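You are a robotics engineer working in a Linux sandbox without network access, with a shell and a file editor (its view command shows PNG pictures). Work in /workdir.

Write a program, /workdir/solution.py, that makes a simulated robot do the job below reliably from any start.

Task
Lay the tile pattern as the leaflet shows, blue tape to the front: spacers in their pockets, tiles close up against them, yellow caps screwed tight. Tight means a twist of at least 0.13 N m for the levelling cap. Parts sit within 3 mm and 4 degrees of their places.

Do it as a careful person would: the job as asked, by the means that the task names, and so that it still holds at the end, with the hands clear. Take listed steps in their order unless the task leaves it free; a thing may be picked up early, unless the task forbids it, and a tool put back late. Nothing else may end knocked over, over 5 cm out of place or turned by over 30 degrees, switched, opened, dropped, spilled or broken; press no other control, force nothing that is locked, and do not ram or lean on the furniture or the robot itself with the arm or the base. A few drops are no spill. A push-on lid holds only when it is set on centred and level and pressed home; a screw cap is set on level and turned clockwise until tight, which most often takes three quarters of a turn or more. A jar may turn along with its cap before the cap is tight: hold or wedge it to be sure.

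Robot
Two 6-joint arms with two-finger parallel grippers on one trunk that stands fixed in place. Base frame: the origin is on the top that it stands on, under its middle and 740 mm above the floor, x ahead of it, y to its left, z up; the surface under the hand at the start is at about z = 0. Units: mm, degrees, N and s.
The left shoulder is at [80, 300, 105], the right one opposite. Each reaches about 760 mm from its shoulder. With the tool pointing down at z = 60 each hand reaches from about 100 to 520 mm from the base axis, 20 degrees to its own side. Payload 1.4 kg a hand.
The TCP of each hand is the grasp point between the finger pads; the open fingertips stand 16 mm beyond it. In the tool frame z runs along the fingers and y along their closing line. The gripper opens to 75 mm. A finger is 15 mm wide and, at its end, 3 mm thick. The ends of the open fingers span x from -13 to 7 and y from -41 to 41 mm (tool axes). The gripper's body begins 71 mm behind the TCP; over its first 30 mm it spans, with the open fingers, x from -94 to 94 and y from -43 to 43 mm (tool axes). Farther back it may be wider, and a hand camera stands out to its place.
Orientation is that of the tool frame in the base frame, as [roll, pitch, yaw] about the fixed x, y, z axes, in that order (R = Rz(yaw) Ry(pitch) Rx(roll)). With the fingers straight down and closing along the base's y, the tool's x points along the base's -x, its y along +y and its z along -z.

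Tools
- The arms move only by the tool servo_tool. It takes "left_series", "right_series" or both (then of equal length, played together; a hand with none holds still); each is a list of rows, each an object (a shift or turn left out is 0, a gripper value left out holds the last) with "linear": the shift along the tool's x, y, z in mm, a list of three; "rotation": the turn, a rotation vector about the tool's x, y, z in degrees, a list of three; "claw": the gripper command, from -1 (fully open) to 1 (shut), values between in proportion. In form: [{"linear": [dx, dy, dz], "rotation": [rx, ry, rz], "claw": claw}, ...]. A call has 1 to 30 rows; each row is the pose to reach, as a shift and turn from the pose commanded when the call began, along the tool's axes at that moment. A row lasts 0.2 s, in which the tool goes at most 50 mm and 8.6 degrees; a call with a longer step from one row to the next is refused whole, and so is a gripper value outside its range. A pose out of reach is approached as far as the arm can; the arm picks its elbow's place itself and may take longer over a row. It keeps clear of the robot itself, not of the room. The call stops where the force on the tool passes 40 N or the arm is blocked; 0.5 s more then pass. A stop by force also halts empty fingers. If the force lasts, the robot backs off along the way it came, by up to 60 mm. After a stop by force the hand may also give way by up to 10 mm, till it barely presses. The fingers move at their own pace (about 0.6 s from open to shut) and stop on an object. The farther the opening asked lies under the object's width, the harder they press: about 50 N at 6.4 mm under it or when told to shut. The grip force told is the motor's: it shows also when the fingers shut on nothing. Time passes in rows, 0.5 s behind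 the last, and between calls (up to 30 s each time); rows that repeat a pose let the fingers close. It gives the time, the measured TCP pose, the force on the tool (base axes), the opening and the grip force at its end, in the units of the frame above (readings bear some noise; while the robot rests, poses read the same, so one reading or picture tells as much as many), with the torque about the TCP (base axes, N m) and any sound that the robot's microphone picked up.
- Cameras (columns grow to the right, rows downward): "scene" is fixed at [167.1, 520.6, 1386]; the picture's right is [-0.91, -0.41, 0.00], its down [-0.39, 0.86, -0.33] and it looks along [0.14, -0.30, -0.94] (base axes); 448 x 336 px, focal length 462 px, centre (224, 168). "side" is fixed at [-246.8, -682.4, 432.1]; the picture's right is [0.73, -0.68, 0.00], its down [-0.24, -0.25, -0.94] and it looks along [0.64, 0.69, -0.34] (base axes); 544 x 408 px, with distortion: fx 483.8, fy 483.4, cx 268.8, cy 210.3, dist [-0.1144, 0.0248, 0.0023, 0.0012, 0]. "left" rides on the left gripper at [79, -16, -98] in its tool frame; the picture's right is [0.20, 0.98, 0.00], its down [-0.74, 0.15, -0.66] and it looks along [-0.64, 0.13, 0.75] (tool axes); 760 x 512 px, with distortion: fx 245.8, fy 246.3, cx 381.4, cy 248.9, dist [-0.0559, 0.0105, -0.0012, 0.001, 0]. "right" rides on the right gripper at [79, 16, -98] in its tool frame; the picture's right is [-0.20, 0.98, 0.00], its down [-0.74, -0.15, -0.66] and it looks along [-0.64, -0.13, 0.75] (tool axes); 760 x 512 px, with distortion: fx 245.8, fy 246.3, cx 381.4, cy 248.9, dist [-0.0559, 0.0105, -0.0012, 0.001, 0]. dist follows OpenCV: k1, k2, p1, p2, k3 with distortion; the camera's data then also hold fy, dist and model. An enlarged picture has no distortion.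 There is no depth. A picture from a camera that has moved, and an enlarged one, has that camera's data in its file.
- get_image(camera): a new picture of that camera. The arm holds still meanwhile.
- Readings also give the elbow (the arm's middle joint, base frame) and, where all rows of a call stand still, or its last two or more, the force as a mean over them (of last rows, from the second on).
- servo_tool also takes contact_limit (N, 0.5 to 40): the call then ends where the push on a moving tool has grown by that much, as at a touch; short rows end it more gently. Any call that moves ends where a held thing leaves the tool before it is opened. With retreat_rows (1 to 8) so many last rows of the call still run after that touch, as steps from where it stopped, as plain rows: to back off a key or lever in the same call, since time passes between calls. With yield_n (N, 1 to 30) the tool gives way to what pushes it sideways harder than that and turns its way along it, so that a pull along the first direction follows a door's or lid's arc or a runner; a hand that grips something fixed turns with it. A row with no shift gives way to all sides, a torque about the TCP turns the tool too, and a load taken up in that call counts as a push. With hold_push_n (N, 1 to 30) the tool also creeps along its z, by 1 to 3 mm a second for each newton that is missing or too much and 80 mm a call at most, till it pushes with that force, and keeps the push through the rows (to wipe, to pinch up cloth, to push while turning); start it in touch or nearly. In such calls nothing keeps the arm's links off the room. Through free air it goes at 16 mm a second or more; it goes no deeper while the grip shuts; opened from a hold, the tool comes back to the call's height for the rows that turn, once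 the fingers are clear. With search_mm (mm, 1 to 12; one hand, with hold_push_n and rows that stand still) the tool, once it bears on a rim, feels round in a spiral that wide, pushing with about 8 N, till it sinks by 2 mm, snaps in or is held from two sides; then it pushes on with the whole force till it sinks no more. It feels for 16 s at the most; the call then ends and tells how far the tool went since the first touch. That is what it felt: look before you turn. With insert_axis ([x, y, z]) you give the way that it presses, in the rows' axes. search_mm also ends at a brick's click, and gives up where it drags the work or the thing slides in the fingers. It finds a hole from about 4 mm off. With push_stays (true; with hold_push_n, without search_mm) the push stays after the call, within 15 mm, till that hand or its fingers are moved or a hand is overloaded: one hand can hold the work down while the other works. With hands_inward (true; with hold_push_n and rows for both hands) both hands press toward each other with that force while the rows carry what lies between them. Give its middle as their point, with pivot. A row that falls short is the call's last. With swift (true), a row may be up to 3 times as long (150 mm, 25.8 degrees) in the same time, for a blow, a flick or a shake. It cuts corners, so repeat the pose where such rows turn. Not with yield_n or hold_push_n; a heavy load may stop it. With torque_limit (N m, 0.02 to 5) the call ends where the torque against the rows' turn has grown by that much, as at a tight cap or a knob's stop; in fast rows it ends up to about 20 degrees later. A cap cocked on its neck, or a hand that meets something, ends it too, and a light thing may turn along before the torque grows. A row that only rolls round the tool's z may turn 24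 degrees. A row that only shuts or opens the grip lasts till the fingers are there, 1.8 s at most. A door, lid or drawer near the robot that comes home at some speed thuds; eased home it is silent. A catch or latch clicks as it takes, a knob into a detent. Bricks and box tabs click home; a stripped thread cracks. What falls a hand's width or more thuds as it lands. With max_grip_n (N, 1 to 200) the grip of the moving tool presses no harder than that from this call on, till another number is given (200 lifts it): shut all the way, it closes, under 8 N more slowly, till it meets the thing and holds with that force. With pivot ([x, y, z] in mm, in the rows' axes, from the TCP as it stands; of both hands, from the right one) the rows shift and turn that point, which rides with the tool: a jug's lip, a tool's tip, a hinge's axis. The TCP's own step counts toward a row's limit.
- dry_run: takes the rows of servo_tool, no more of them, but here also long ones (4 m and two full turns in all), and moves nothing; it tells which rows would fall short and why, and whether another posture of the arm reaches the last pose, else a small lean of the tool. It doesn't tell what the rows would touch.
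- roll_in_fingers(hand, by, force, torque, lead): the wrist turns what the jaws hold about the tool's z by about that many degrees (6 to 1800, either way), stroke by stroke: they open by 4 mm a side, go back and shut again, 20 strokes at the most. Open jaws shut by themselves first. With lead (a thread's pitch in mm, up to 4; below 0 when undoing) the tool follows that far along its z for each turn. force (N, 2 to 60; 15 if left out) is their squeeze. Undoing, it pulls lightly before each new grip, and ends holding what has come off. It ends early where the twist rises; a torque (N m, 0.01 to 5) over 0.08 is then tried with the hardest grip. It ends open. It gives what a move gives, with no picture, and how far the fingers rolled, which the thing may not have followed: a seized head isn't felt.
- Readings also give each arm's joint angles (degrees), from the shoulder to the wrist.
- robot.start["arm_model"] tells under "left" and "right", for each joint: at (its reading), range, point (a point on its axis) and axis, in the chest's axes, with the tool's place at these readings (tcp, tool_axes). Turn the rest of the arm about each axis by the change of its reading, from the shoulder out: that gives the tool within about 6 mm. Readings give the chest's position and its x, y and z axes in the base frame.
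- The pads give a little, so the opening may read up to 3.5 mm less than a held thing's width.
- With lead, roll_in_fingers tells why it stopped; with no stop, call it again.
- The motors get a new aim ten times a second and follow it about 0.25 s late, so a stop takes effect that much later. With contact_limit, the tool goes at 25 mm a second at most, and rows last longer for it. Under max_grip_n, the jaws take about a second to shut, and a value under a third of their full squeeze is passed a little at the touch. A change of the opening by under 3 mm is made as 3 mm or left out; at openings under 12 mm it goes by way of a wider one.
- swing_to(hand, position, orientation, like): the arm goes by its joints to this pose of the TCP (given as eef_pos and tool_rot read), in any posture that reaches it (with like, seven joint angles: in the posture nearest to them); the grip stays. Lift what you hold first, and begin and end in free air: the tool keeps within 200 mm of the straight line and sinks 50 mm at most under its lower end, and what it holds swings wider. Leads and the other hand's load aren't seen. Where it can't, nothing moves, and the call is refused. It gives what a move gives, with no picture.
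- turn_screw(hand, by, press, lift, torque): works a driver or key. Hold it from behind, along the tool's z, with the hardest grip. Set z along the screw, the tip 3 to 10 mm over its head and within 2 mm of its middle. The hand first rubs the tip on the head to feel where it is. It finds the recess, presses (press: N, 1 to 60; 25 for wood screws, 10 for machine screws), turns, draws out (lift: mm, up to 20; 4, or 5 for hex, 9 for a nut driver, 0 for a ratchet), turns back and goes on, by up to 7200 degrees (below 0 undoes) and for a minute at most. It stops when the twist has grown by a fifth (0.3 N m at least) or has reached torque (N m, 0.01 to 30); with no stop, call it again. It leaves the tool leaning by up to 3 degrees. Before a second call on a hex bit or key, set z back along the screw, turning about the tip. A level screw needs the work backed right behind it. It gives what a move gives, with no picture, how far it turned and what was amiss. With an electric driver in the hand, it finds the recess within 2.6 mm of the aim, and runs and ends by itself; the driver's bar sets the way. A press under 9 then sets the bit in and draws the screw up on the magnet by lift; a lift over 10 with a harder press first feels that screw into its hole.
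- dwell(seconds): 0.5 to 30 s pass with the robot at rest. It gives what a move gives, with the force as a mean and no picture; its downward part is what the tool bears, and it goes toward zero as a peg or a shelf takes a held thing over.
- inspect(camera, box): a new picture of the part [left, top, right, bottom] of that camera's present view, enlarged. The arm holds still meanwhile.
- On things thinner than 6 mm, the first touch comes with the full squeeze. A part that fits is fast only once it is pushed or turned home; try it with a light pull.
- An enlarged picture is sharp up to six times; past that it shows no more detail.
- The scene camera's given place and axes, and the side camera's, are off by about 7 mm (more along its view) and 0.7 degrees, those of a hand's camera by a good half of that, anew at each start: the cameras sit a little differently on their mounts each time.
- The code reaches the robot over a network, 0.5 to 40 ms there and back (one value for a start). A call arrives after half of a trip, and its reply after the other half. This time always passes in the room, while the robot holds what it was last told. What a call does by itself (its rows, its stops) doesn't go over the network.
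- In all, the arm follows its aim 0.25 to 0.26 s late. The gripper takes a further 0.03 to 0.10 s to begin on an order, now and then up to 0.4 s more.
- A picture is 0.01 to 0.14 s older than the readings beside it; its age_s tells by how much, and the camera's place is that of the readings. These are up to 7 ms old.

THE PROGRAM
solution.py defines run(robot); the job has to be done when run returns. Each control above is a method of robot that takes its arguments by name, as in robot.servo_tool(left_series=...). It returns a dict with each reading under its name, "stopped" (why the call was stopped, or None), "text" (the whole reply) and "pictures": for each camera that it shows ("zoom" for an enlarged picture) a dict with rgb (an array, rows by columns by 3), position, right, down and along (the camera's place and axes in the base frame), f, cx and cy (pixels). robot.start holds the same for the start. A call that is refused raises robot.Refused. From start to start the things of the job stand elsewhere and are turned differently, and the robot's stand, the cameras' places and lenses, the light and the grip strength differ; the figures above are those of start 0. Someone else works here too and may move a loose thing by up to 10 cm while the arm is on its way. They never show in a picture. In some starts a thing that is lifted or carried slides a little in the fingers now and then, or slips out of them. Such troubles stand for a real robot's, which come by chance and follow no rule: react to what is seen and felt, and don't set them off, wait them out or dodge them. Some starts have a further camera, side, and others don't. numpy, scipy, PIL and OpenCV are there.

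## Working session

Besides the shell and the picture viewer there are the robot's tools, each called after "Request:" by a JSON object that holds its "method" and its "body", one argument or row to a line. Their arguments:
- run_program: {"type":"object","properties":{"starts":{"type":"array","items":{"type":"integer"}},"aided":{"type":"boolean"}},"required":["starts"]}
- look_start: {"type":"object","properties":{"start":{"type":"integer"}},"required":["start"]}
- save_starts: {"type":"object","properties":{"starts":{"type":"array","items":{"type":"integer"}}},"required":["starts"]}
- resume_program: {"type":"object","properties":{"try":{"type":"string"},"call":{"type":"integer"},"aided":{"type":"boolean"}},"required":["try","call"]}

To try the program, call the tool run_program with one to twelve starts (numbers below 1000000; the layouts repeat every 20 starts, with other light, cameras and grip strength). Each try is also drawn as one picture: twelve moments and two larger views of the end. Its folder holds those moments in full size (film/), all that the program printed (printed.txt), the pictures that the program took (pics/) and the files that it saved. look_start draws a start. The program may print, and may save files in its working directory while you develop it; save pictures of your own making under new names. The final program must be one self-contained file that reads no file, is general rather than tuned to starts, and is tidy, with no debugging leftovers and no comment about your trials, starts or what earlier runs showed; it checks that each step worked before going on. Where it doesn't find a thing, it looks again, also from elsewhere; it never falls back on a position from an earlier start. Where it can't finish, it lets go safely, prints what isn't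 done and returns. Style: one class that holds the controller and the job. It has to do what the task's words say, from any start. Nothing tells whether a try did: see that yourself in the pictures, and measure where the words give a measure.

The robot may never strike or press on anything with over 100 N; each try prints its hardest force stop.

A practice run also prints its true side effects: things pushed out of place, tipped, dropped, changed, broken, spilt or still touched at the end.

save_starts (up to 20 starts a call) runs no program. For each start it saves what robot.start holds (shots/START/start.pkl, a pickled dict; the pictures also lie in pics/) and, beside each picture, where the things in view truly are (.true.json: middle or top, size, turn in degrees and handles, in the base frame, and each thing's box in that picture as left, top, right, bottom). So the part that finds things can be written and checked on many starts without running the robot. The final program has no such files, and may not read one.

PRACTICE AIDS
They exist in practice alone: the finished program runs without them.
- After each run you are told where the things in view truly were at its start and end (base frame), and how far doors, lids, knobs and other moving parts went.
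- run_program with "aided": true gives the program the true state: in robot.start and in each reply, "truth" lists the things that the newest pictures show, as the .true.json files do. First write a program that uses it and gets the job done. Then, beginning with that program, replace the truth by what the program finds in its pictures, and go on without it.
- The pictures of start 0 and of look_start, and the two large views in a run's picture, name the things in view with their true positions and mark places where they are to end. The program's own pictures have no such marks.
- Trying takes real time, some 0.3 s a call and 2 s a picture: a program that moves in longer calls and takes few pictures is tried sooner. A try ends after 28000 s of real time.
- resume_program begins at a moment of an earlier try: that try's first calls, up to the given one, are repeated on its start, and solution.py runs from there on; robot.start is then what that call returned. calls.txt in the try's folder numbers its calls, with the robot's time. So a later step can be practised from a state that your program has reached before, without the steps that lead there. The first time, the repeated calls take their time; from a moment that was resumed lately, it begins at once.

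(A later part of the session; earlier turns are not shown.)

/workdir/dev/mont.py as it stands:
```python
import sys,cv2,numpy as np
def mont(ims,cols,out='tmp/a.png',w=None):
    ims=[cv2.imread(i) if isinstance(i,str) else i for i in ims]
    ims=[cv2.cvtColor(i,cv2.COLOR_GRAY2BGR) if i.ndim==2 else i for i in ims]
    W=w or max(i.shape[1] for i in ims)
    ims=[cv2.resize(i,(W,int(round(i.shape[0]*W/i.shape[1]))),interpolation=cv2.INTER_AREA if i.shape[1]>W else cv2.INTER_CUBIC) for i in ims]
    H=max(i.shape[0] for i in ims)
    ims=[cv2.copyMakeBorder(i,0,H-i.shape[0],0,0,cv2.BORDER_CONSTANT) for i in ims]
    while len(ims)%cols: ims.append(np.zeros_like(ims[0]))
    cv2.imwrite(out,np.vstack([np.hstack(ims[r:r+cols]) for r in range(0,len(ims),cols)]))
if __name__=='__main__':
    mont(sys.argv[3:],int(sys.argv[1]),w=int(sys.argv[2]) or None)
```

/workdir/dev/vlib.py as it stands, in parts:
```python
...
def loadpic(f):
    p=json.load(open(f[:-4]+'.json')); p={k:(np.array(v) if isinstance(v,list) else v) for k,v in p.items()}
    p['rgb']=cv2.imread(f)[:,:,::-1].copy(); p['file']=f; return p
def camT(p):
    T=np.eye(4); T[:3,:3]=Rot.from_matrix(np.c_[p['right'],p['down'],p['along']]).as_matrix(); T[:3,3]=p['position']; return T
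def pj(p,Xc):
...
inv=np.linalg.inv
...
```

View /workdir/tmp/a.png

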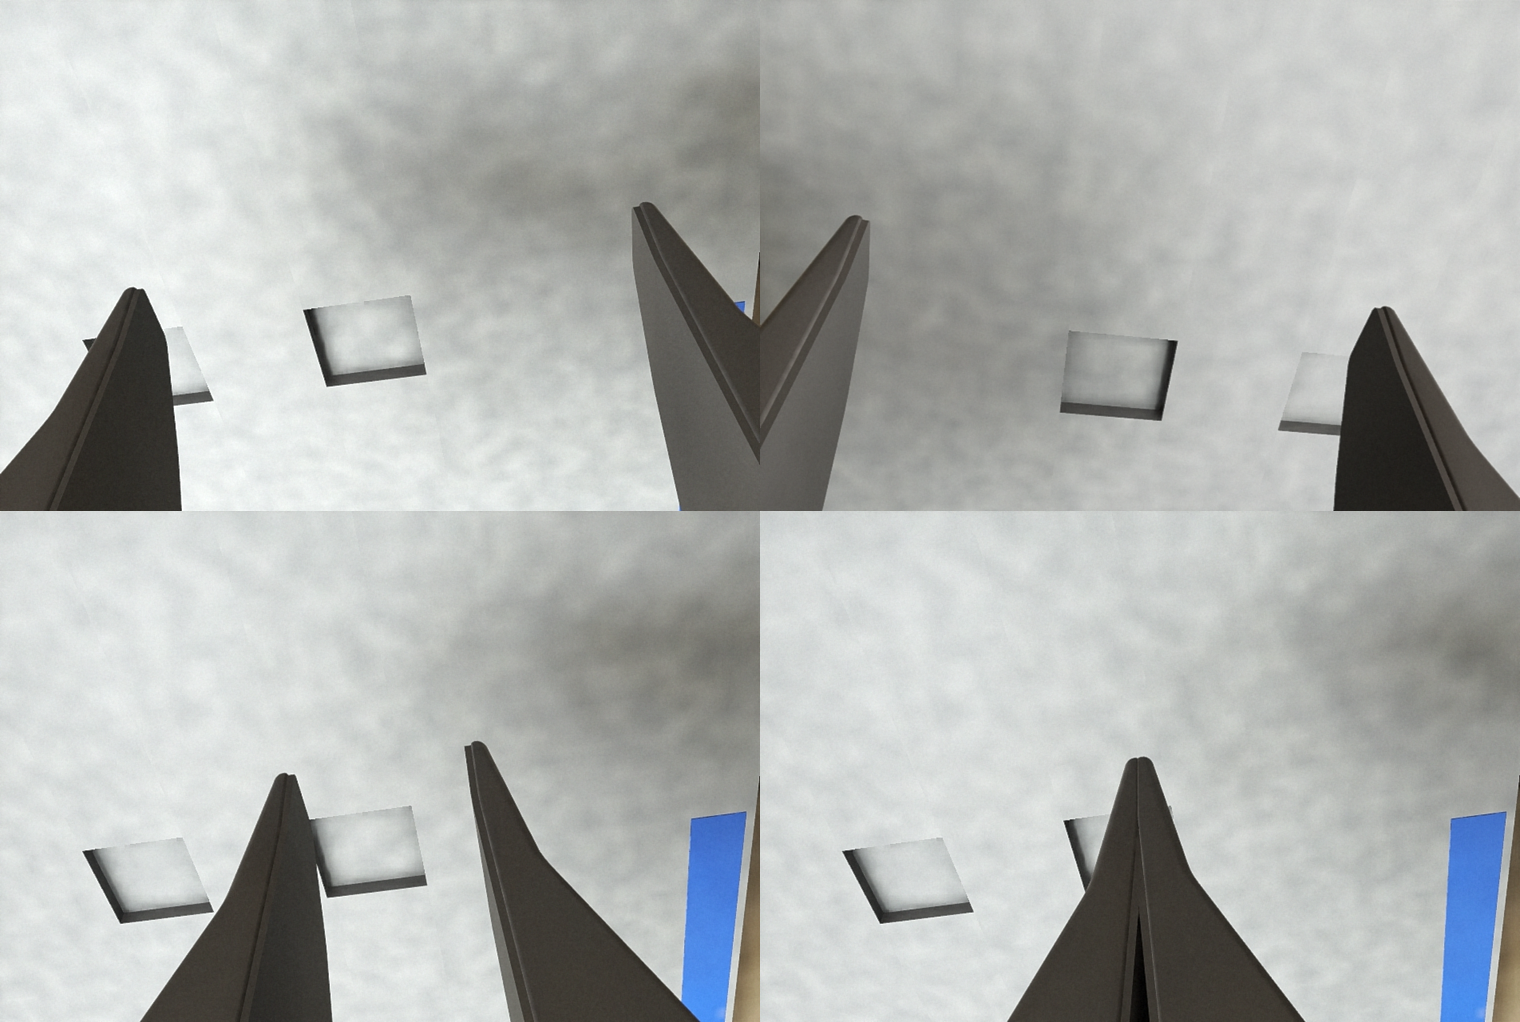

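```bash
mkdir -p /workdir/src; cd /workdir/src; cat > a_head.py <<'E'
"""Lays the tile pattern of the leaflet: spacers, three rows of tiles, levelling caps.

Each part is found by fitting its edges to the hand cameras' pictures. The arms are first calibrated
on the backer board; every grip and every placement is then steered by pictures taken close by.
Units are mm and degrees. Poses are 4 x 4 matrices; a part's origin is the middle of its underside,
the board's is the middle of its face, with x along the tape and the tape on the side of -y.
"""
import itertools
from types import SimpleNamespace as Record

import cv2
import numpy as np
from numpy.linalg import inv, norm
from scipy.ndimage import gaussian_filter1d
from scipy.optimize import least_squares
from scipy.spatial import ConvexHull
from scipy.spatial.transform import Rotation

HANDS = ("left", "right")
SIDE = {"left": 1, "right": -1}
DOWN = np.diag([-1.0, 1.0, -1.0, 1.0])

# The kit.
PATTERN = {"middle": ("green", "cream", "red"), "back": ("green", "red", "cream"), "front": ("red", "green", "cream")}
ROW_AT = {"middle": 0, "back": 54, "front": -54}
COLUMN_AT = (-104, 0, 104)
POCKETS = [(u, v) for u in (-52, 52) for v in (-27, 27)]
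POCKET_DEPTH = 4
BOARD_THICKNESS = 12
RACK_HEIGHT = 6
HEIGHT = {"spacer": 40, "tile": 9, "cap": 24}

# The arms.
JOINTS = [0, 1, 3, 4, 5, 6]
FRICTION = np.array([0.25, 0.4, 0.45, 0.25, 0.3, 0.3])
BACKLASH = np.array([0.12, 0.05, 0.05, 0.05, 0.05, 0.05])
MID_POSTURE = np.array([0, 25, 80, 75, 90, 0])
MODEL_SPREAD = np.r_[[3] * 6, [1] * 6, [1.5] * 3, 3, 3, 3, 0.5, 0.5, 0.1, 1, 1, 1, 0.4, 0.4, 0.4]
FULL_OPENING = 75
FINGERTIP = 16


# Poses

def twist(vectors):
    """Poses from rows of a shift and a rotation vector."""
    vectors = np.asarray(vectors, float)
    flat = vectors.reshape(-1, 6)
    poses = np.tile(np.eye(4), (len(flat), 1, 1))
    poses[:, :3, :3] = Rotation.from_rotvec(flat[:, 3:], degrees=True).as_matrix()
    poses[:, :3, 3] = flat[:, :3]
    return poses.reshape(vectors.shape[:-1] + (4, 4))


def untwist(poses):
    return np.concatenate([poses[..., :3, 3], Rotation.from_matrix(poses[..., :3, :3]).as_rotvec(degrees=True)], -1)


def frame(x=0.0, y=0.0, z=0.0, yaw=0.0):
    return twist([x, y, z, 0, 0, yaw])


def pitched(angle):
    return twist([0, 0, 0, 0, angle, 0])


def apply(pose, points):
    return np.asarray(points, float) @ pose[:3, :3].T + pose[:3, 3]


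def bearing(vector):
    return np.degrees(np.arctan2(vector[..., 1], vector[..., 0]))


def yaw_of(pose):
    return bearing(pose[..., :3, 0])


def tilt_of(pose):
    return np.degrees(np.arccos(np.clip(pose[2, 2], -1, 1)))


def wrap(angle, period=360):
    return (angle + period / 2) % period - period / 2


def between(first, second, count):
    """Poses on the straight way from first to second, without the first."""
    return first @ twist(np.linspace(0, 1, count + 1)[1:, None] * untwist(inv(first) @ second))


def grid(*axes):
    return np.stack(np.meshgrid(*axes, indexing="ij"), -1).reshape(-1, len(axes)).astype(float)


def span(half, step):
    return np.arange(-(half // step), half // step + 1) * step


E
cat > b_shapes.py <<'E'
# Shapes: straight edges, the flanks of round bodies, and convex solids that hide what lies behind them

def solid(*rings, grow=-0.15):
    planes = np.unique(np.round(ConvexHull(np.concatenate(rings)).equations, 4), axis=0)
    planes[:, 3] -= grow
    return planes


def rectangle(a, b, z, x=0.0, y=0.0):
    return np.array([[x - a, y - b, z], [x + a, y - b, z], [x + a, y + b, z], [x - a, y + b, z]], float)


def octagon(a, b, cut, z):
    half = np.array([[-a + cut, -b], [a - cut, -b], [a, -b + cut], [a, b - cut]])
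    return np.c_[np.r_[half, -half], np.full(8, z)]


def circle(radius, z, count=24):
    angles = np.arange(count) * 2 * np.pi / count
    return np.c_[radius * np.cos(angles), radius * np.sin(angles), np.full(count, z)]


def lines(starts, ends, weight=1.0, sign=0):
    """Edges; sign is 1 if the picture is brighter to their left, -1 if darker, 0 if that is unknown."""
    return [np.r_[a, b, weight, sign] for a, b in zip(starts, ends)]


def loop(ring, weight=1.0, sign=0):
    return lines(ring, np.roll(ring, -1, 0), weight, sign)


def shape(edges, solids, flanks=()):
    return Record(edges=np.array(edges), solids=solids, flanks=flanks)


def board_shape():
    a, b = 168, 115
    edges = loop(rectangle(a, b, 0), sign=1) + loop(rectangle(a, b, -BOARD_THICKNESS), 0.3)
    edges += loop(rectangle(50, 6, 0.2, y=-107), sign=-1)
    solids = [solid(rectangle(a, b, -POCKET_DEPTH - 0.1), rectangle(a, b, -BOARD_THICKNESS))]
    for x in (-161, 161):
        top, foot = rectangle(5, 90, 9.2, x), rectangle(5, 90, 0, x)
        edges += loop(top) + loop(foot, 0.7) + lines(top, foot)
        solids.append(solid(top, foot))
    for x, y in POCKETS:
        edges += loop(rectangle(12.5, 12.5, 0, x, y), sign=-1) + loop(rectangle(12.5, 12.5, -POCKET_DEPTH, x, y), 0.7)
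    for low, high in ((-a, -64.5), (-39.5, 39.5), (64.5, a)):
        solids.append(solid(*[rectangle((high - low) / 2, b, z, x=(low + high) / 2) for z in (0, -BOARD_THICKNESS)]))
    for low, high in ((-b, -39.5), (-14.5, 14.5), (39.5, b)):
        solids.append(solid(*[rectangle(a, (high - low) / 2, z, y=(low + high) / 2) for z in (0, -BOARD_THICKNESS)]))
    return shape(edges, solids)


def spacer_shape(g=(12, 3.5, 1.5, 11, 0.6, 12, 4, 37, 2.6, 40)):
    half, base, rib, shoulder, crest, ridge, stem, cone, tip, height = g
    top, foot = rectangle(half, half, base), rectangle(half, half, 0)
    edges = loop(top) + loop(foot, 0.4) + loop(circle(tip, height, 8), 0.7)
    solids = [solid(top, foot), solid(circle(stem, base, 12), circle(stem, cone, 12), circle(tip, height, 12))]
    for yaw in (0, 90):
        rings = [apply(frame(yaw=yaw), rectangle(half, w, z)) for w, z in ((rib, base), (rib, shoulder), (crest, ridge))]
        edges += loop(rings[0], 0.6) + loop(rings[1], 0.8) + lines(rings[0], rings[1])
        solids.append(solid(*rings))
    return shape(edges, solids, [(stem, ridge, stem, cone), (stem, cone, tip, height)])


def cap_shape(g=(19, 2, 13, 8.5, 4.5, 24)):
    flange, rim, body, waist, hole, height = g
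    edges = loop(circle(flange, 0)) + loop(circle(flange, rim), 0.3) + loop(circle(body, waist), 0.5)
    edges += loop(circle(body, height)) + loop(circle(hole, height, 12))
    solids = [solid(circle(flange, 0), circle(flange, rim), circle(body, waist)), solid(circle(body, waist), circle(body, height))]
    return shape(edges, solids, [(body, waist, body, height)])


def tile_shape(g=(50, 25, 4, 4, 7, 2, 3, 9)):
    a, b, cut, glaze, shoulder, bevel, top_cut, height = g
    foot, band, brow = (octagon(a, b, cut, z) for z in (0, glaze, shoulder))
    top = octagon(a - bevel, b - bevel, top_cut, height)
    return shape(loop(foot, 0.7) + loop(band, 0.5) + loop(brow) + loop(top, 0.7), [solid(foot, brow, top)])


def finger_shape(opening, g=(7, 1, 1.8, 5.55, -5.6, -8.5, -13.6, -18.5, 0)):
    """The dark outline of the two fingertips, in the tool's frame."""
    near, t0, t1, t2, x0, x1, x2, x3, pad = g
    edges = []
    for side in (-1, 1):
        rim = np.array([[near, t2, -9.3], [near, t1, 11.35], [near - 0.5, t0, 16], [near - 0.5, pad, 16], [x0, pad, 16],
                        [x1, pad, 13.25], [x2, pad, 7.65], [x3, pad, 1.95]])
        rim[:, 1] = side * (rim[:, 1] + opening / 2)
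        edges += lines(rim[:-1], rim[1:], sign=side)
    return shape(edges, [])


def gripper_solids(opening):
    levels = [(16, -6, 1.3), (-16, -33, 7), (-52, -62, 27), (-75, -70, 27)]
    solids = [solid(rectangle(45, 70, -55, -37), rectangle(45, 70, -200, -37), grow=1)]
    for side in (-1, 1):
        rings = [rectangle((7 - far) / 2, thick / 2, z, (7 + far) / 2, side * (opening + thick) / 2) for z, far, thick in levels]
        solids += [solid(a, b, grow=1) for a, b in zip(rings, rings[1:])]
    return solids


SHAPES = {"board": board_shape(), "spacer": spacer_shape(), "cap": cap_shape(), "tile": tile_shape()}


def posed(solids, pose):
    back = inv(pose)
    return [planes @ back for planes in solids]


def flank_edges(body, eye):
    """The lines along which the eye sees the round parts of a body end."""
    edges = []
    for r0, z0, r1, z1 in body.flanks:
        cosine = (r0 + (r1 - r0) * (eye[2] - z0) / (z1 - z0)) / max(norm(eye[:2]), 1e-6)
        if abs(cosine) < 1:
            angles = np.arctan2(eye[1], eye[0]) + np.array([-1, 1]) * np.arccos(cosine)
            rays = np.c_[np.cos(angles), np.sin(angles), [0, 0]]
            edges += lines(r0 * rays + [0, 0, z0], r1 * rays + [0, 0, z1])
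    return np.array(edges).reshape(-1, 8)


def hidden(eye, points, solids):
    result = np.zeros(len(points), bool)
    for planes in solids:
        start = planes[:, :3] @ eye + planes[:, 3]
        end = points @ planes[:, :3].T + planes[:, 3]
        with np.errstate(divide="ignore", invalid="ignore"):
            crossing = start / (start - end)
        enters = np.where((start > 0) & (end <= 0), crossing, 0).max(1)
        leaves = np.where((start <= 0) & (end > 0), crossing, 1).min(1)
        result |= (enters < leaves) & ~((start > 0) & (end > 0)).any(1)
    return result


E
cat > c_vision.py <<'E'
# Fitting shapes to pictures

def camera_pose(picture):
    pose = np.eye(4)
    pose[:3, :3] = Rotation.from_matrix(np.c_[picture["right"], picture["down"], picture["along"]]).as_matrix()
    pose[:3, 3] = picture["position"]
    return pose


def make_view(picture, pose, solids=()):
    """A picture with the pose of its camera and the solids (in the camera's frame) that block part of it."""
    image = cv2.GaussianBlur(np.asarray(picture["rgb"], np.float32), (0, 0), 0.6)
    return Record(image=image, pose=pose, solids=list(solids), maps={}, size=np.array(image.shape[1::-1]),
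                  focal=np.array([picture["f"], picture.get("fy", picture["f"])], float),
                  centre=np.array([picture["cx"], picture["cy"]], float), dist=picture.get("dist"))


def project(view, points):
    """Pixels of points that are given in the camera's frame."""
    depth = np.maximum(points[..., 2], 1e-3)
    x, y = points[..., 0] / depth, points[..., 1] / depth
    if view.dist is not None:
        k1, k2, p1, p2 = (float(k) for k in view.dist[:4])
        r2 = np.minimum(x * x + y * y, 6)
        gain = 1 + k1 * r2 + k2 * r2 * r2
        x, y = x * gain + 2 * p1 * x * y + p2 * (r2 + 2 * x * x), y * gain + p1 * (r2 + 2 * y * y) + 2 * p2 * x * y
    return np.stack([x, y], -1) * view.focal.astype(points.dtype) + view.centre.astype(points.dtype)


def in_sight(view, points, blockers=()):
    """Which of these points the picture shows."""
    local = apply(inv(view.pose), points)
    pixels = project(view, local)
    seen = (local[:, 2] > 20) & (norm(local[:, :2], axis=1) < 2.3 * local[:, 2])
    seen &= (pixels > 3).all(1) & (pixels < view.size - 3).all(1)
    seen[seen] = ~hidden(np.zeros(3), local[seen], view.solids) & ~hidden(view.pose[:3, 3], points[seen], blockers)
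    return seen


def outline(view, pieces, pose, spacing=4, blockers=()):
    """Visible points on the edges of a body made of (shape, pose in the body) pieces."""
    to_camera = inv(view.pose) @ pose
    eye = inv(to_camera)[:3, 3]
    edges, solids = [], []
    for body, place in pieces:
        own = np.r_[body.edges, flank_edges(body, apply(inv(place), eye))]
        edges.append(np.c_[apply(place, own[:, :3]), apply(place, own[:, 3:6]), own[:, 6:]])
        solids += posed(body.solids, place)
    edges = np.concatenate(edges)
    starts, steps = edges[:, :3], edges[:, 3:6] - edges[:, :3]
    lengths = norm(project(view, apply(to_camera, starts + steps)) - project(view, apply(to_camera, starts)), axis=1)
    counts = np.clip(np.round(lengths / spacing), 1, 60).astype(int)
    index = np.repeat(np.arange(len(edges)), counts)
    along = (np.arange(len(index)) - np.repeat(np.cumsum(counts) - counts, counts) + 0.5) / counts[index]
    points = starts[index] + along[:, None] * steps[index]
    seen = in_sight(view, apply(pose, points), blockers)
    seen[seen] = ~hidden(eye, points[seen], solids)
    index = index[seen]
    weights = edges[index, 6] * np.minimum(lengths[index] / spacing, 1)
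    return Record(points=points[seen], ways=steps[index] / norm(steps[index], axis=1)[:, None], weights=weights,
                  signs=edges[index, 7], index=index)


def edge_map(view, blur):
    """Strength and direction of the picture's edges, as vectors of twice their angle."""
    if not view.maps:
        smooth = cv2.GaussianBlur(view.image, (0, 0), 0.7)
        gx, gy = cv2.Sobel(smooth, -1, 1, 0) / 8, cv2.Sobel(smooth, -1, 0, 1) / 8
        xx, yy, xy = (gx * gx).sum(2), (gy * gy).sum(2), (gx * gy).sum(2)
        view.maps[0] = np.dstack([xx - yy, 2 * xy]) / (xx + yy + 40)[..., None]
    if blur not in view.maps:
        view.maps[blur] = cv2.GaussianBlur(view.maps[0], (0, 0), blur)
    return view.maps[blur]


def agreement(view, marks, poses, blur):
    """How well an outline lies along the picture's edges at each of these poses."""
    field = edge_map(view, round(max(blur, 0.5), 1))
    points, ahead = marks.points.astype(np.float32), (marks.points + 0.5 * marks.ways).astype(np.float32)
    scores = []
    for first in range(0, len(poses), 2000):
        local = (inv(view.pose) @ poses[first:first + 2000]).astype(np.float32)
        turn, shift = local[:, :3, :3].transpose(0, 2, 1), local[:, None, :3, 3]
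        pixels = project(view, points @ turn + shift)
        way = project(view, ahead @ turn + shift) - pixels
        dx, dy = way[..., 0], way[..., 1]
        found = cv2.remap(field, pixels - 0.5, None, cv2.INTER_LINEAR)
        match = ((dy * dy - dx * dx) * found[..., 0] - 2 * dx * dy * found[..., 1]) / (dx * dx + dy * dy + 1e-9)
        scores.append(match @ marks.weights / marks.weights.sum())
    return np.concatenate(scores)


def crossings(view, pixels, ways, reach, signs):
    """Offsets and strengths of the picture's edges on short lines across the outline."""
    across = np.c_[ways[:, 1], -ways[:, 0]]
    step, ticks = np.maximum(reach / 16, 0.4), np.arange(-20, 21)
    spots = pixels[:, None, None] + (step[:, None] * ticks)[:, :, None, None] * across[:, None, None]
    spots = (spots + np.array([-1.3, 0, 1.3])[:, None] * ways[:, None, None] - 0.5).astype(np.float32)
    colours = cv2.remap(view.image, spots.reshape(len(pixels), -1, 2), None, cv2.INTER_LINEAR, borderMode=cv2.BORDER_REPLICATE)
    colours = colours.reshape(len(pixels), len(ticks), 3, 3).mean(2)
    slope = gaussian_filter1d(colours, 1.2, axis=1, order=1, mode="nearest") / np.minimum(step, 1)[:, None, None]
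    steep = norm(slope, axis=2) * (signs[:, None] * slope.sum(2) >= 0)
    before, here, after = steep[:, :-2], steep[:, 1:-1], steep[:, 2:]
    peak = (here > before) & (here >= after)
    fraction = np.where(peak, 0.5 * (before - after) / np.minimum(before - 2 * here + after, -1e-6), 0)
    return (ticks[1:-1] + fraction) * step[:, None], np.where(peak, here * here / (here * here + 36), 0)


def refine(views, pieces, guess, spread, reaches, offset=np.zeros(6), blockers=(), spacing=4):
    """Moves a body from guess (known within spread) onto the edges that lie within each reach in turn."""
    prior = np.diag(1 / np.square(np.array(spread, float)))
    for reach in reaches:
        pose, nudged = guess @ twist(offset), guess @ twist(offset + 0.01 * np.eye(6))
        columns = []
        for view in views:
            marks, to_camera = outline(view, pieces, pose, spacing, blockers), inv(view.pose)
            if len(marks.points) < 6:
                continue
            local = apply(to_camera @ pose, marks.points)
            pixels = project(view, local)
            ways = project(view, apply(to_camera @ pose, marks.points + 0.1 * marks.ways)) - pixels
            ways /= norm(ways, axis=1)[:, None] + 1e-12
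            moves = np.stack([project(view, apply(to_camera @ other, marks.points)) - pixels for other in nudged], -1)
            slopes = (moves[:, 0] * ways[:, 1:] - moves[:, 1] * ways[:, :1]) / 0.01
            window = np.maximum(reach * view.focal[0] / local[:, 2], 2.0)
            columns.append((slopes, window, marks.weights, *crossings(view, pixels, ways, window, marks.signs)))
        if not columns:
            return None
        slopes, window, weights, places, strengths = (np.concatenate(column) for column in zip(*columns))
        change, rows = np.zeros(6), np.arange(len(slopes))
        for shrink in (0.6, 0.45, 0.33, 0.25):
            width = np.maximum(window * shrink, 0.6)
            votes = strengths * np.exp(-0.5 * ((places - (slopes @ change)[:, None]) / width[:, None]) ** 2)
            best = votes.argmax(1)
            support = votes[rows, best] * weights
            trust = support / (2 * width) ** 2
            information = slopes.T @ (slopes * trust[:, None]) + prior
            change = np.linalg.solve(information, slopes.T @ (trust * places[rows, best]) - prior @ offset)
        offset = offset + change
    return Record(pose=guess @ twist(offset), offset=offset, quality=support.sum() / weights.sum(), seen=weights.sum(),
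                  doubt=np.sqrt(np.diag(inv(information))))


def locate(views, pieces, guess, offsets, grain, spread, blockers=(), tries=4, finest=0.5):
    """The best fit that begins at one of these offsets from guess, which lie about grain apart."""
    view = views[0]
    scale = view.focal[0] / norm(guess[:3, 3] - view.pose[:3, 3])
    marks = outline(view, pieces, guess, max(6, 2 * scale), blockers)
    if len(marks.points) < 10:
        return None
    poses = guess @ twist(offsets)
    reaches = np.geomspace(max(1.5 * grain, finest), finest, 4)
    tried, best = [], None
    for i in np.argsort(-agreement(view, marks, poses, 0.5 * grain * scale))[:400]:
        points = apply(poses[i], marks.points)
        if all(norm(points - other, axis=1).max() > 2.5 * grain for other in tried):
            tried.append(points)
            fit = refine(views, pieces, guess, spread, reaches, offsets[i], blockers)
            if fit:
                fit.merit = fit.quality * fit.seen ** 0.3 * np.exp(-0.02 * np.square(fit.offset / spread).sum())
                best = fit if best is None or fit.merit > best.merit else best
            if len(tried) == tries:
                break
    return best


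def alone(kind):
    return [(SHAPES[kind], np.eye(4))]


def colours_at(view, points):
    pixels = project(view, apply(inv(view.pose), points)).astype(np.float32) - 0.5
    return cv2.remap(view.image, pixels.reshape(-1, pixels.shape[-2], 2), None, cv2.INTER_LINEAR).reshape(points.shape)


def board_by_its_tape(view, level):
    """Fits the board to each blue strip that lies at about this height."""
    xs, ys = np.arange(50, 750, 2.0), np.arange(-500, 500, 2.0)
    plan = colours_at(view, grid(xs, ys, [level]).reshape(len(xs), len(ys), 3))
    blueness = (plan[..., 2] - plan[..., 0]) / (plan.sum(2) + 60)
    count, labels, stats, _ = cv2.connectedComponentsWithStats((blueness > 0.12).astype(np.uint8))
    strips = sorted(range(1, count), key=lambda i: abs(np.log(4 * stats[i, cv2.CC_STAT_AREA] / 1200)))
    best = None
    for strip in strips[:4]:
        rows, columns = np.nonzero(labels == strip)
        points = np.c_[xs[rows], ys[columns]]
        middle = points.mean(0)
        along = bearing(np.linalg.svd(points - middle, full_matrices=False)[2][0])
        for yaw in (along, along + 180):
            guess = frame(*middle, level, yaw) @ frame(y=107)
            offsets = grid(span(30, 5), span(15, 5), [0], [0], [0], span(9, 1.5))
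            fit = locate([view], alone("board"), guess, offsets, 5, [30, 30, 5, 0.5, 0.5, 10], tries=2, finest=3)
            if fit and (best is None or fit.merit > best.merit):
                best = fit
    return best


E
cat > d_kin.py <<'E'
# Kinematics. An arm's model holds its joints' offsets, gains and sag, and the offsets of its foot and its hand.

def make_arm(start, hand):
    given, chest = start["arm_model"][hand], np.array(start["chest position"], float)
    axes = np.array(given["axis"], float)[JOINTS]
    tool = np.eye(4)
    tool[:3, :3] = Rotation.from_matrix(np.array(given["tool_axes"]).T).as_matrix()
    tool[:3, 3] = given["tcp"] + chest
    arm = Record(name=hand, axes=axes / norm(axes, axis=1)[:, None], points=np.array(given["point"])[JOINTS] + chest,
                 zero=np.array(given["at"])[JOINTS], limits=np.array(given["range"])[JOINTS], tool=tool,
                 model=np.zeros(len(MODEL_SPREAD)), sightings=[], held=None, sag=np.zeros(6), drive=np.zeros(6),
                 play=np.zeros(6), command=tool_reading(start, hand))
    arm.foot = arm.points[0]
    arm.motors = motor_angles(arm, start)
    arm.camera = inv(arm.command) @ camera_pose(start["pictures"][hand])
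    arm.lens = make_view(start["pictures"][hand], np.eye(4))
    return arm


def tool_reading(reply, hand):
    pose = np.eye(4)
    pose[:3, :3] = Rotation.from_euler("xyz", reply[hand + "_tool_rot"], degrees=True).as_matrix()
    pose[:3, 3] = reply[hand + "_eef_pos"]
    return pose


def motor_angles(arm, reply):
    """The joint angles, made finer by the reading of the tool's pose."""
    angles = np.array(reply[arm.name + "_joint angles"], float)[JOINTS]
    finer = solve(arm, tool_reading(reply, arm.name)[None], angles, chain)[0][0]
    return np.clip(finer, angles - 0.05, angles + 0.05)


def chain(arm, angles):
    """Tool poses as the motors tell them for rows of joint angles, and their Jacobians."""
    count = len(angles)
    turns = Rotation.from_rotvec(((angles - arm.zero)[..., None] * arm.axes).reshape(-1, 3), degrees=True)
    steps = np.tile(np.eye(4), (count, 6, 1, 1))
    steps[..., :3, :3] = turns.as_matrix().reshape(count, 6, 3, 3)
    steps[..., :3, 3] = arm.points - np.einsum("njab,jb->nja", steps[..., :3, :3], arm.points)
    for joint in range(1, 6):
        steps[:, joint] = steps[:, joint - 1] @ steps[:, joint]
    poses = steps[:, 5] @ arm.tool
    axes = np.einsum("njab,jb->nja", steps[..., :3, :3], arm.axes)
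    points = np.einsum("njab,jb->nja", steps[..., :3, :3], arm.points) + steps[..., :3, 3]
    speeds = np.radians(np.cross(axes, poses[:, None, :3, 3] - points))
    return poses, np.concatenate([speeds, axes], 2).transpose(0, 2, 1)


def true_chain(arm, angles, model=None):
    """The same for the hand as it truly stands."""
    model = arm.model if model is None else model
    bent = angles + model[:6] + model[6:12] * np.radians(angles - MID_POSTURE)
    bent[:, 1:4] += model[12:15] * chain(arm, angles)[1][:, 2, 1:4] / 5
    poses, jacobians = chain(arm, bent)
    foot = frame(*arm.foot)
    return foot @ twist(model[15:21]) @ inv(foot) @ poses @ twist(model[21:27]), jacobians


def solve(arm, targets, near=None, forward=true_chain):
    """Joint angles for these tool poses, and how many degrees they keep from the joints' limits."""
    if near is None:
        toward = bearing(targets[:, :3, 3] - 44 * targets[:, :3, 0] - 150 * targets[:, :3, 2] - arm.foot)
        heading = bearing(targets[:, :3, 1]) - 90
        near = np.tile(MID_POSTURE, (len(targets), 1)).astype(float)
        near[:, 0] = toward * arm.axes[0, 2]
        near[:, 5] = wrap(heading - toward) * np.sign(arm.axes[5, 2])
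    angles = np.array(np.broadcast_to(near, (len(targets), 6)))
    for _ in range(12):
        poses, jacobians = forward(arm, angles)
        turn = Rotation.from_matrix(targets[:, :3, :3] @ poses[:, :3, :3].transpose(0, 2, 1)).as_rotvec(degrees=True)
        error = np.c_[targets[:, :3, 3] - poses[:, :3, 3], turn]
        if np.abs(error).max() < 0.01:
            break
        back = jacobians.transpose(0, 2, 1)
        step = np.linalg.solve(back @ jacobians + 1e-3 * np.eye(6), back @ error[..., None])[..., 0]
        angles += step * np.minimum(1, 25 / (np.abs(step).max(1, keepdims=True) + 1e-9))
    room = np.minimum(angles - arm.limits[:, 0], arm.limits[:, 1] - angles).min(1)
    return angles, np.where(np.abs(error).max(1) < 0.2, room, -90)


def calibrate(arms, board):
    """Fits the arms' models and the level board's pose to the board as the hands saw it; gives that pose."""
    arms = [arm for arm in arms if arm.sightings]
    count = len(MODEL_SPREAD)

    def misfits(values):
        back, parts = inv(frame(*values[:4])), []
        for arm, model in zip(arms, values[4:].reshape(-1, count)):
            hands = true_chain(arm, np.array([s.angles for s in arm.sightings]), model)[0]
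            errors = untwist(back @ hands @ np.array([s.board for s in arm.sightings]))
            errors = errors / np.array([s.doubt for s in arm.sightings])
            parts.append(errors / (1 + np.square(errors).sum(1, keepdims=True) / 30) ** 0.25)
        anchor = (values[:4] - begin[:4]) / [30, 30, 30, 5]
        return np.r_[np.concatenate(parts).ravel(), (values[4:].reshape(-1, count) / MODEL_SPREAD).ravel(), anchor]

    begin = np.r_[board[:3, 3], yaw_of(board), np.concatenate([arm.model for arm in arms])]
    values = least_squares(misfits, begin, x_scale="jac", max_nfev=25).x
    for arm, model in zip(arms, values[4:].reshape(-1, count)):
        arm.model = model
    return frame(*values[:4])


E
cd /workdir; cat > dev/t.py <<'E'
import sys,time; sys.path.insert(0,'dev')
exec(''.join(open(f'src/{n}.py').read() for n in('a_head','b_shapes','c_vision','d_kin')))
from vlib import loadpic,mont,pickle,json,glob
np.set_printoptions(precision=2,suppress=True,linewidth=200)
for s in range(20):
    st=pickle.load(open(f'shots/{s}/start.pkl','rb')); p=st['pictures']['scene']; v=make_view(p,camera_pose(p))
    t=[x for x in json.load(open(glob.glob(f'shots/{s}/pics/*scene.true.json')[0]))['things'] if 'board' in x['name']][0]
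    t0=time.time(); f=board_by_its_tape(v,24)
    print(s,f.pose[:3,3]-t['centre'],'%.1f'%wrap(yaw_of(f.pose)-t['yaw']),'q %.2f n %d'%(f.quality,f.seen),'%.1fs'%(time.time()-t0),t['foot_top_z'])
a=make_arm(st,'left'); T=np.array([frame(350,y,80,h)@pitched(-10)@DOWN for y in range(0,500,20) for h in range(-150,150,10)])
t0=time.time(); q,r=solve(a,T); print(len(T),time.time()-t0,(r>0).mean(),(r==-90).mean())
E
python3 dev/t.py
```

```text
0 [-12.85 -18.18  -0.05] -0.1 q 0.49 n 228 0.1s [12.0, 34.0]
1 [ 3.11 21.38  4.25] 0.5 q 0.83 n 290 0.3s [12.0, 34.0]
2 [5.08 1.4  4.91] -0.4 q 0.78 n 239 0.1s [12.0, 34.0]
3 [ -3.75 -11.17   3.21] -0.1 q 0.44 n 213 0.1s [12.0, 34.0]
4 [ 1.59 16.99  4.21] 0.8 q 0.53 n 218 0.3s [12.0, 34.0]
5 [-11.61   7.68  -7.34] 0.4 q 0.76 n 288 0.1s [12.0, 34.0]
6 [-2.32 19.23 -3.53] -0.8 q 0.48 n 219 0.1s [12.0, 34.0]
7 [12.5  -3.88 -8.56] -0.0 q 0.73 n 324 0.4s [12.0, 34.0]
8 [ 12.7  -11.18   0.43] 0.3 q 0.81 n 294 0.3s [12.0, 34.0]
9 [14.32  9.28  4.19] -0.6 q 0.76 n 285 0.5s [12.0, 34.0]
10 [ 2.51 -1.97 -9.69] 0.1 q 0.74 n 249 0.2s [12.0, 34.0]
11 [  0.71 -10.06   3.32] 0.3 q 0.73 n 231 0.1s [12.0, 34.0]
12 [-11.59  -1.41   7.15] 0.3 q 0.79 n 305 0.1s [12.0, 34.0]
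13 [  3.27 -17.52   6.56] 0.1 q 0.77 n 254 0.3s [12.0, 34.0]
14 [13.58  9.01  1.02] -0.2 q 0.80 n 321 0.4s [12.0, 34.0]
15 [-3.55  4.6  -3.76] 0.3 q 0.48 n 229 0.4s [12.0, 34.0]
16 [-15.68   5.19   4.79] 0.6 q 0.64 n 266 0.1s [12.0, 34.0]
17 [12.99 14.71  4.98] -0.0 q 0.83 n 313 0.1s [12.0, 34.0]
18 [14.36 -1.63 -8.02] 0.0 q 0.69 n 235 0.3s [12.0, 34.0]
19 [13.18 -9.24  3.63] 0.6 q 0.54 n 215 0.3s [12.0, 34.0]
750 0.0231935977935791 0.7946666666666666 0.0
```

```bash
cd /workdir; cat > dev/lib.py <<'E'
import sys,time,os,pickle,json,glob; sys.path.insert(0,'/workdir/dev')
exec(''.join(open(f'/workdir/src/{n}.py').read() for n in('a_head','b_shapes','c_vision','d_kin')))
from vlib import loadpic,mont
np.set_printoptions(precision=2,suppress=True,linewidth=200)
def overlay(view,items,s=1,crop=None):
    im=cv2.resize(np.clip(view.image[:,:,::-1],0,255).astype(np.uint8),None,fx=s,fy=s,interpolation=cv2.INTER_CUBIC)
    for (pieces,pose,*bl),col in zip(items,itertools.cycle([(255,0,255),(255,128,0),(0,0,255)])):
        m=outline(view,pieces,pose,4/s,bl[0] if bl else ())
        for u in project(view,apply(inv(view.pose)@pose,m.points))*s: im[int(u[1]),int(u[0])]=col
    return im
E
cat > dev/t.py <<'E'
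from lib import *
ims=[]
for s in(0,2,5,6,7,14):
  st=pickle.load(open(f'shots/{s}/start.pkl','rb'))
  for h,ns in(('right',(79,82,85,89)),('left',(168,171,174,178))):
    a=make_arm(st,h); zs=sorted(glob.glob(f'runs/006_start{s}/pics/*_zoom.png')); zs=[z for z in zs if loadpic(z)['f']>900]
    zs=zs[:4] if h=='right' else zs[4:]
    out=[]
    for z,w in zip(zs[:3],(74.9,50.6,26.2)):
        v=make_view(loadpic(z),a.camera)
        f=locate([v],[(finger_shape(w),np.eye(4))],np.eye(4),grid(span(9,1),span(9,1),span(9,1),[0],[0],[0]),1,[6,6,6,.4,.4,.4],finest=.4)
        out.append('%s q%.2f'%(f.offset,f.quality))
        if s in(0,5) and w!=50.6: ims.append(overlay(v,[([(finger_shape(w),np.eye(4))],f.pose)],2)[300:])
    print(s,h,*out,f.doubt)
mont(ims[:6],2,w=1000)
E
python3 dev/t.py
```

```text
0 right [-9.9   0.15 -0.   -0.04  0.01  0.02] q0.07 [ 3.07  4.04 -5.54  0.07 -0.02 -0.01] q0.09 [-3.15  2.08 -2.28  0.05  0.   -0.11] q0.17 [0.35 0.08 0.68 0.27 0.39 0.32]
0 left [-4.17 -0.46 -8.72 -0.13 -0.1  -0.04] q0.13 [-3.19 -0.51 -9.76 -0.01 -0.02  0.  ] q0.13 [-4.38 -0.01 -6.09 -0.15 -0.05 -0.11] q0.19 [0.38 0.08 0.68 0.24 0.39 0.31]
2 right [ 4.37 -1.21 -1.    0.05  0.05 -0.19] q0.08 [ 4.79 -1.18 -0.5   0.05  0.04 -0.11] q0.11 [ 1.37 -0.86 -2.79 -0.06 -0.03  0.17] q0.13 [0.33 0.11 0.43 0.34 0.39 0.3 ]
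2 left [-0.18 -2.76  0.39 -0.01  0.    0.07] q0.13 [ 0.14 -4.53 -7.76 -0.12 -0.07 -0.03] q0.12 [-1.15 -4.09 -3.86 -0.17 -0.05  0.06] q0.29 [0.27 0.06 0.32 0.22 0.39 0.29]
5 right [-3.35 -1.73 -2.91 -0.05  0.02  0.03] q0.09 [ 6.27  1.04 -5.24  0.07  0.02 -0.13] q0.08 [-2.59 -0.08  6.67  0.06  0.03 -0.06] q0.18 [0.3  0.1  0.48 0.32 0.4  0.32]
5 left [-1.88 -1.29 -8.22 -0.06 -0.04  0.  ] q0.12 [-6.47  1.67  0.34  0.04 -0.01 -0.1 ] q0.11 [-1.55 -1.08 -6.87  0.03 -0.06 -0.15] q0.20 [0.3  0.07 0.42 0.24 0.39 0.27]
6 right [-4.94 -1.6   6.89 -0.03  0.06 -0.05] q0.08 [ 4.1   4.02 -5.67  0.06  0.   -0.02] q0.12 [-1.84  1.87 -0.04 -0.17  0.02  0.15] q0.17 [0.31 0.09 0.55 0.28 0.38 0.3 ]
6 left [ 1.04  3.6   0.32 -0.04 -0.03  0.01] q0.15 [ 1.99  3.75  0.18 -0.03 -0.01  0.07] q0.16 [ 1.37  5.06  7.38 -0.19  0.01  0.1 ] q0.21 [0.49 0.1  0.55 0.28 0.4  0.34]
7 right [-5.93 -1.81 -0.69 -0.01 -0.01  0.01] q0.03 [-3.67  1.49 -0.05 -0.04 -0.    0.  ] q0.04 [-6.13  0.8   4.07  0.05  0.   -0.08] q0.07 [0.46 0.13 0.99 0.39 0.4  0.35]
7 left [ 4.14 -1.59 -2.6   0.01  0.01  0.  ] q0.08 [ 3.21 -1.19  0.46  0.03  0.02 -0.01] q0.06 [ 3.36 -1.31 -5.32 -0.12 -0.03 -0.05] q0.18 [0.35 0.08 0.83 0.25 0.39 0.32]
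14 right [-6.25  2.91  5.63  0.05 -0.01 -0.03] q0.08 [-0.61  4.74  3.22 -0.03  0.06 -0.09] q0.07 [-1.62  5.83 -2.92  0.04 -0.01 -0.08] q0.11 [0.37 0.08 0.68 0.27 0.39 0.33]
14 left [-0.91  0.05 -6.13 -0.02 -0.03 -0.02] q0.10 [-0.25  0.12 -6.91 -0.04 -0.02  0.04] q0.12 [-2.86  1.18  0.03 -0.19 -0.01  0.01] q0.15 [0.44 0.1  1.01 0.26 0.39 0.29]
```

View /workdir/tmp/a.png

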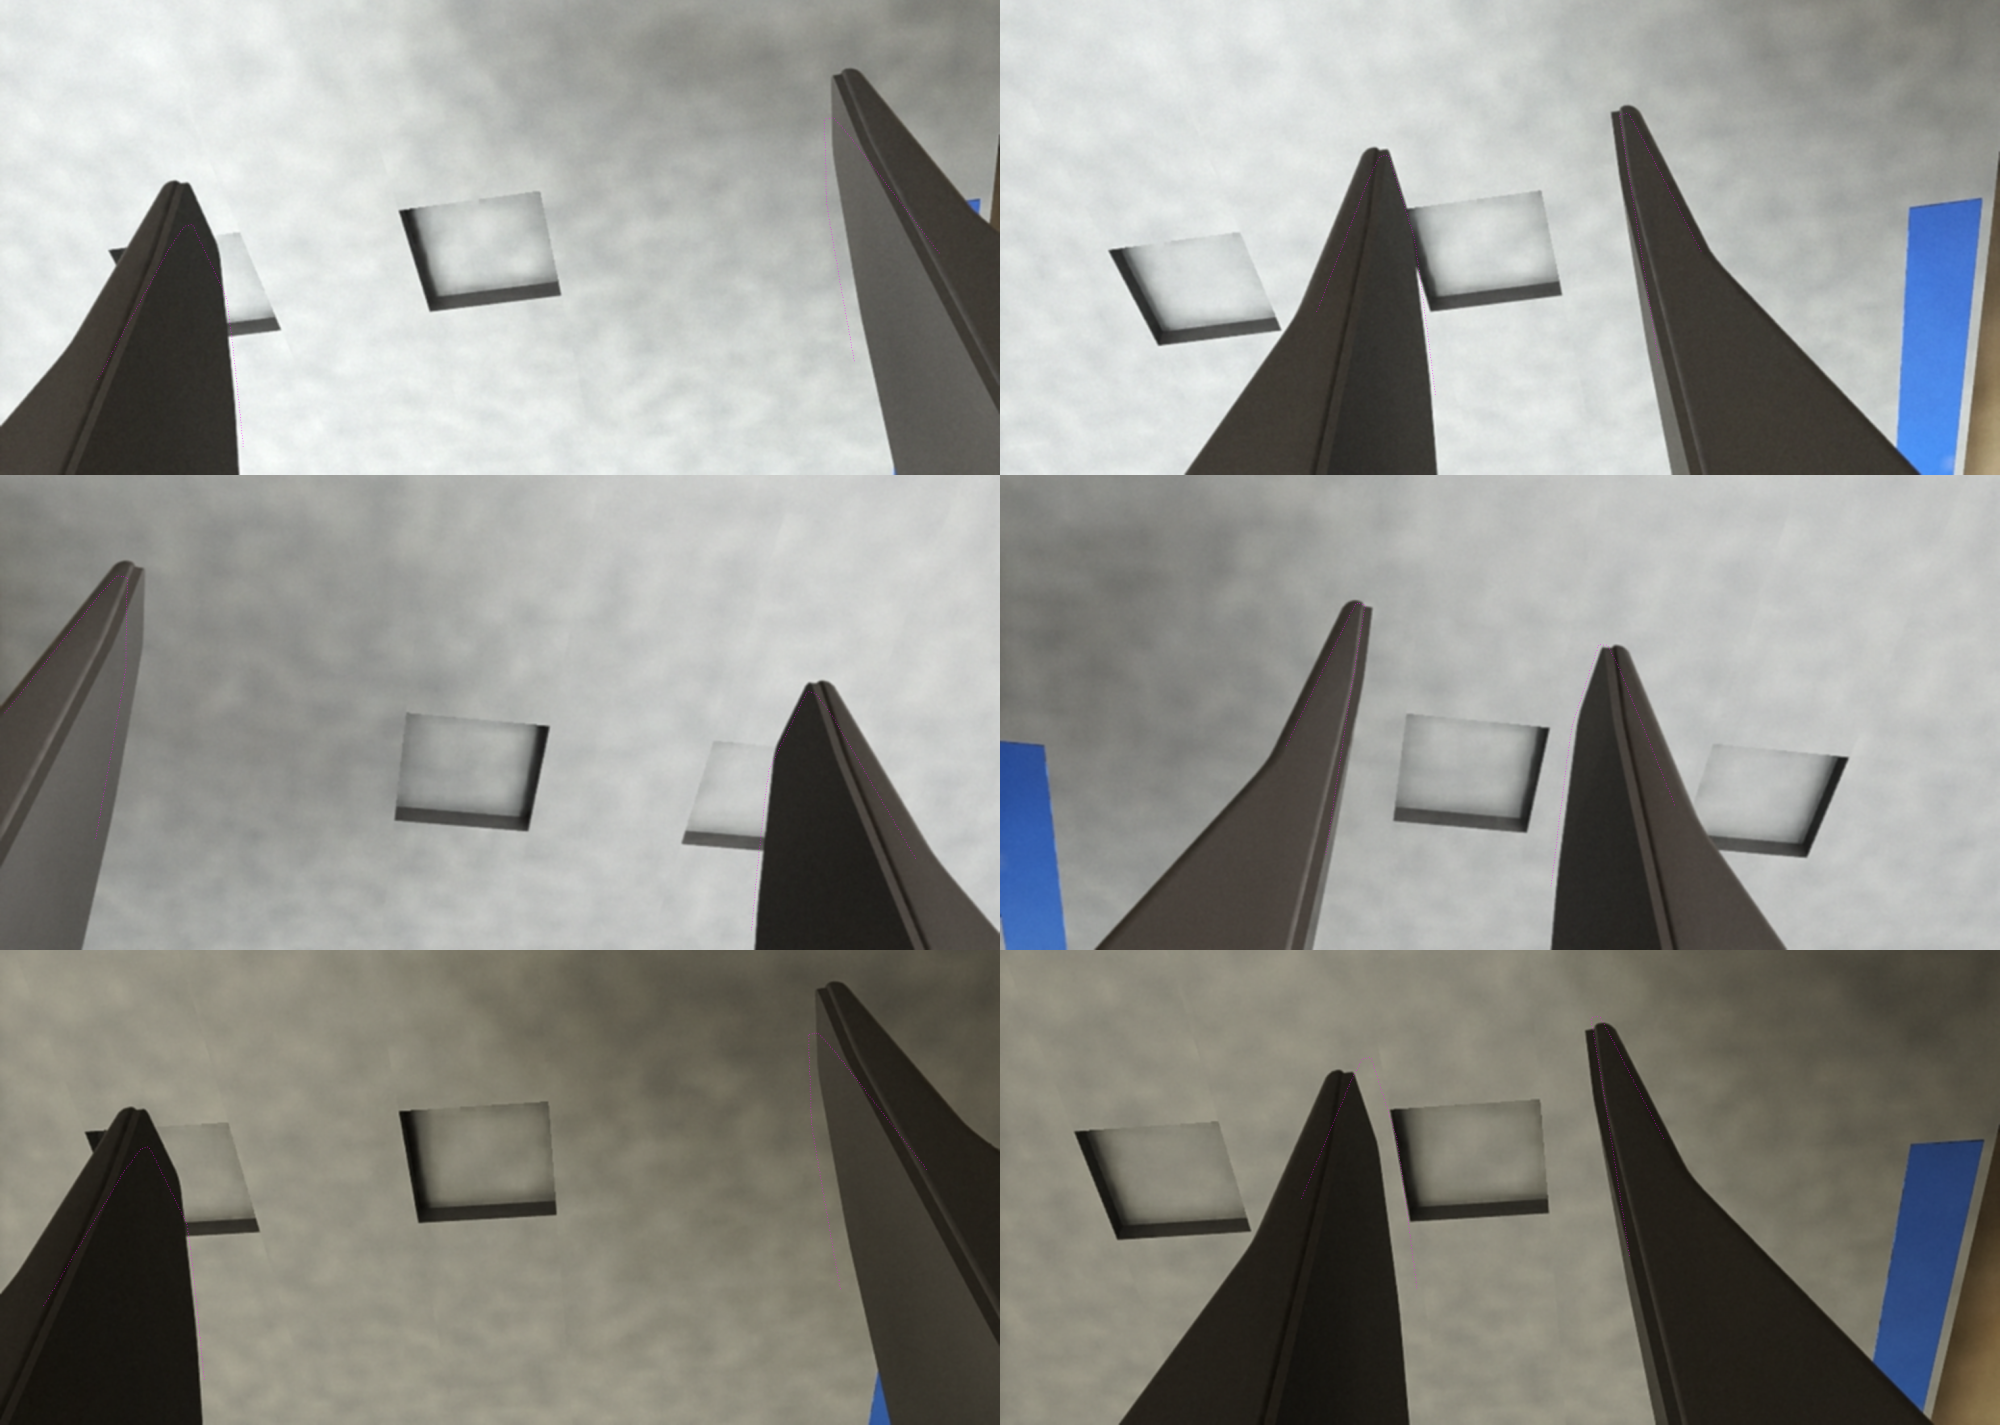

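```bash
cd /workdir; sed -i 's/sign=side)/sign=-side)/' src/b_shapes.py; cat > dev/t.py <<'E'
from lib import *
from scipy.optimize import minimize
ims=[];D=[]
for s in(0,2,5,6,7,14):
  st=pickle.load(open(f'shots/{s}/start.pkl','rb'))
  for h in('right','left'):
    a=make_arm(st,h); zs=sorted(glob.glob(f'runs/006_start{s}/pics/*_zoom.png')); zs=[z for z in zs if loadpic(z)['f']>900]
    zs=zs[:4] if h=='right' else zs[4:]
    out=[]
    for z,w in zip(zs[:2],(74.9,50.6,26.2)):
        v=make_view(loadpic(z),a.camera)
        f=locate([v],[(finger_shape(w),np.eye(4))],np.eye(4),grid(span(9,1),span(9,1),span(9,1),[0],[0],[0]),1,[6,6,6,.4,.4,.4],finest=.4)
        out.append('%s q%.2f'%(f.offset,f.quality)); D.append((v,w,f))
        if s in(0,5) and w!=50.6: ims.append(overlay(v,[([(finger_shape(w),np.eye(4))],f.pose)],2)[300:])
    print(s,h,*out,f.doubt)
mont(ims[:4],2,w=1000)
E
python3 dev/t.py
```

```text
0 right [-2.96  1.51  1.79  0.48 -0.18  0.45] q0.69 [-2.1   1.59  1.12  0.62 -0.38  0.51] q0.63 [0.08 0.05 0.14 0.13 0.32 0.19]
0 left [-3.13  0.29 -5.09 -1.06 -0.26 -0.23] q0.68 [-2.6   0.55 -6.12 -0.22  0.14  0.05] q0.69 [0.08 0.09 0.16 0.24 0.33 0.19]
2 right [ 4.6  -0.74 -1.92  0.94 -0.3  -0.12] q0.69 [ 5.13 -0.95 -2.91  0.24  0.04 -0.3 ] q0.73 [0.07 0.08 0.16 0.24 0.32 0.19]
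2 left [ 0.42 -3.49 -1.63 -0.78 -0.09 -0.52] q0.65 [ 1.18 -3.54 -2.33 -0.83 -0.21 -0.57] q0.62 [0.08 0.06 0.14 0.16 0.32 0.19]
5 right [ 3.07 -0.22 -1.37  0.91 -0.19  0.23] q0.67 [ 3.57 -0.45 -2.38  0.14  0.1   0.01] q0.71 [0.08 0.09 0.16 0.25 0.32 0.2 ]
5 left [-1.04 -0.69 -4.92 -1.08 -0.26 -0.15] q0.69 [-0.54 -0.41 -5.89 -0.22  0.08  0.18] q0.69 [0.09 0.09 0.16 0.25 0.33 0.2 ]
6 right [-1.56  1.53  1.74  0.65 -0.16  0.34] q0.70 [-0.82  1.53  1.03  0.59 -0.25  0.34] q0.65 [0.08 0.07 0.15 0.17 0.32 0.19]
6 left [ 2.65  4.23  3.66 -0.21  0.26 -0.36] q0.59 [ 2.51  4.92  4.58 -0.21  0.15 -0.18] q0.70 [0.08 0.08 0.19 0.27 0.32 0.19]
7 right [-3.39  0.53  5.4   0.89 -0.25  0.22] q0.69 [-2.8   0.33  4.28  0.13  0.08  0.01] q0.72 [0.08 0.09 0.17 0.25 0.33 0.2 ]
7 left [  7.48  -1.18 -10.32  -1.23  -0.29  -0.22] q0.67 [  7.94  -0.9  -11.34  -0.36   0.09   0.02] q0.71 [0.07 0.09 0.15 0.25 0.31 0.19]
14 right [-0.55  5.27 -0.02  0.68 -0.02 -0.24] q0.76 [ 0.3   5.33 -0.59  0.8  -0.19 -0.07] q0.69 [0.07 0.05 0.14 0.12 0.31 0.18]
14 left [ 1.42  0.6  -6.59 -0.15  0.18 -0.34] q0.62 [ 1.36  1.33 -5.51 -0.27  0.06  0.05] q0.69 [0.08 0.09 0.17 0.26 0.32 0.19]
```

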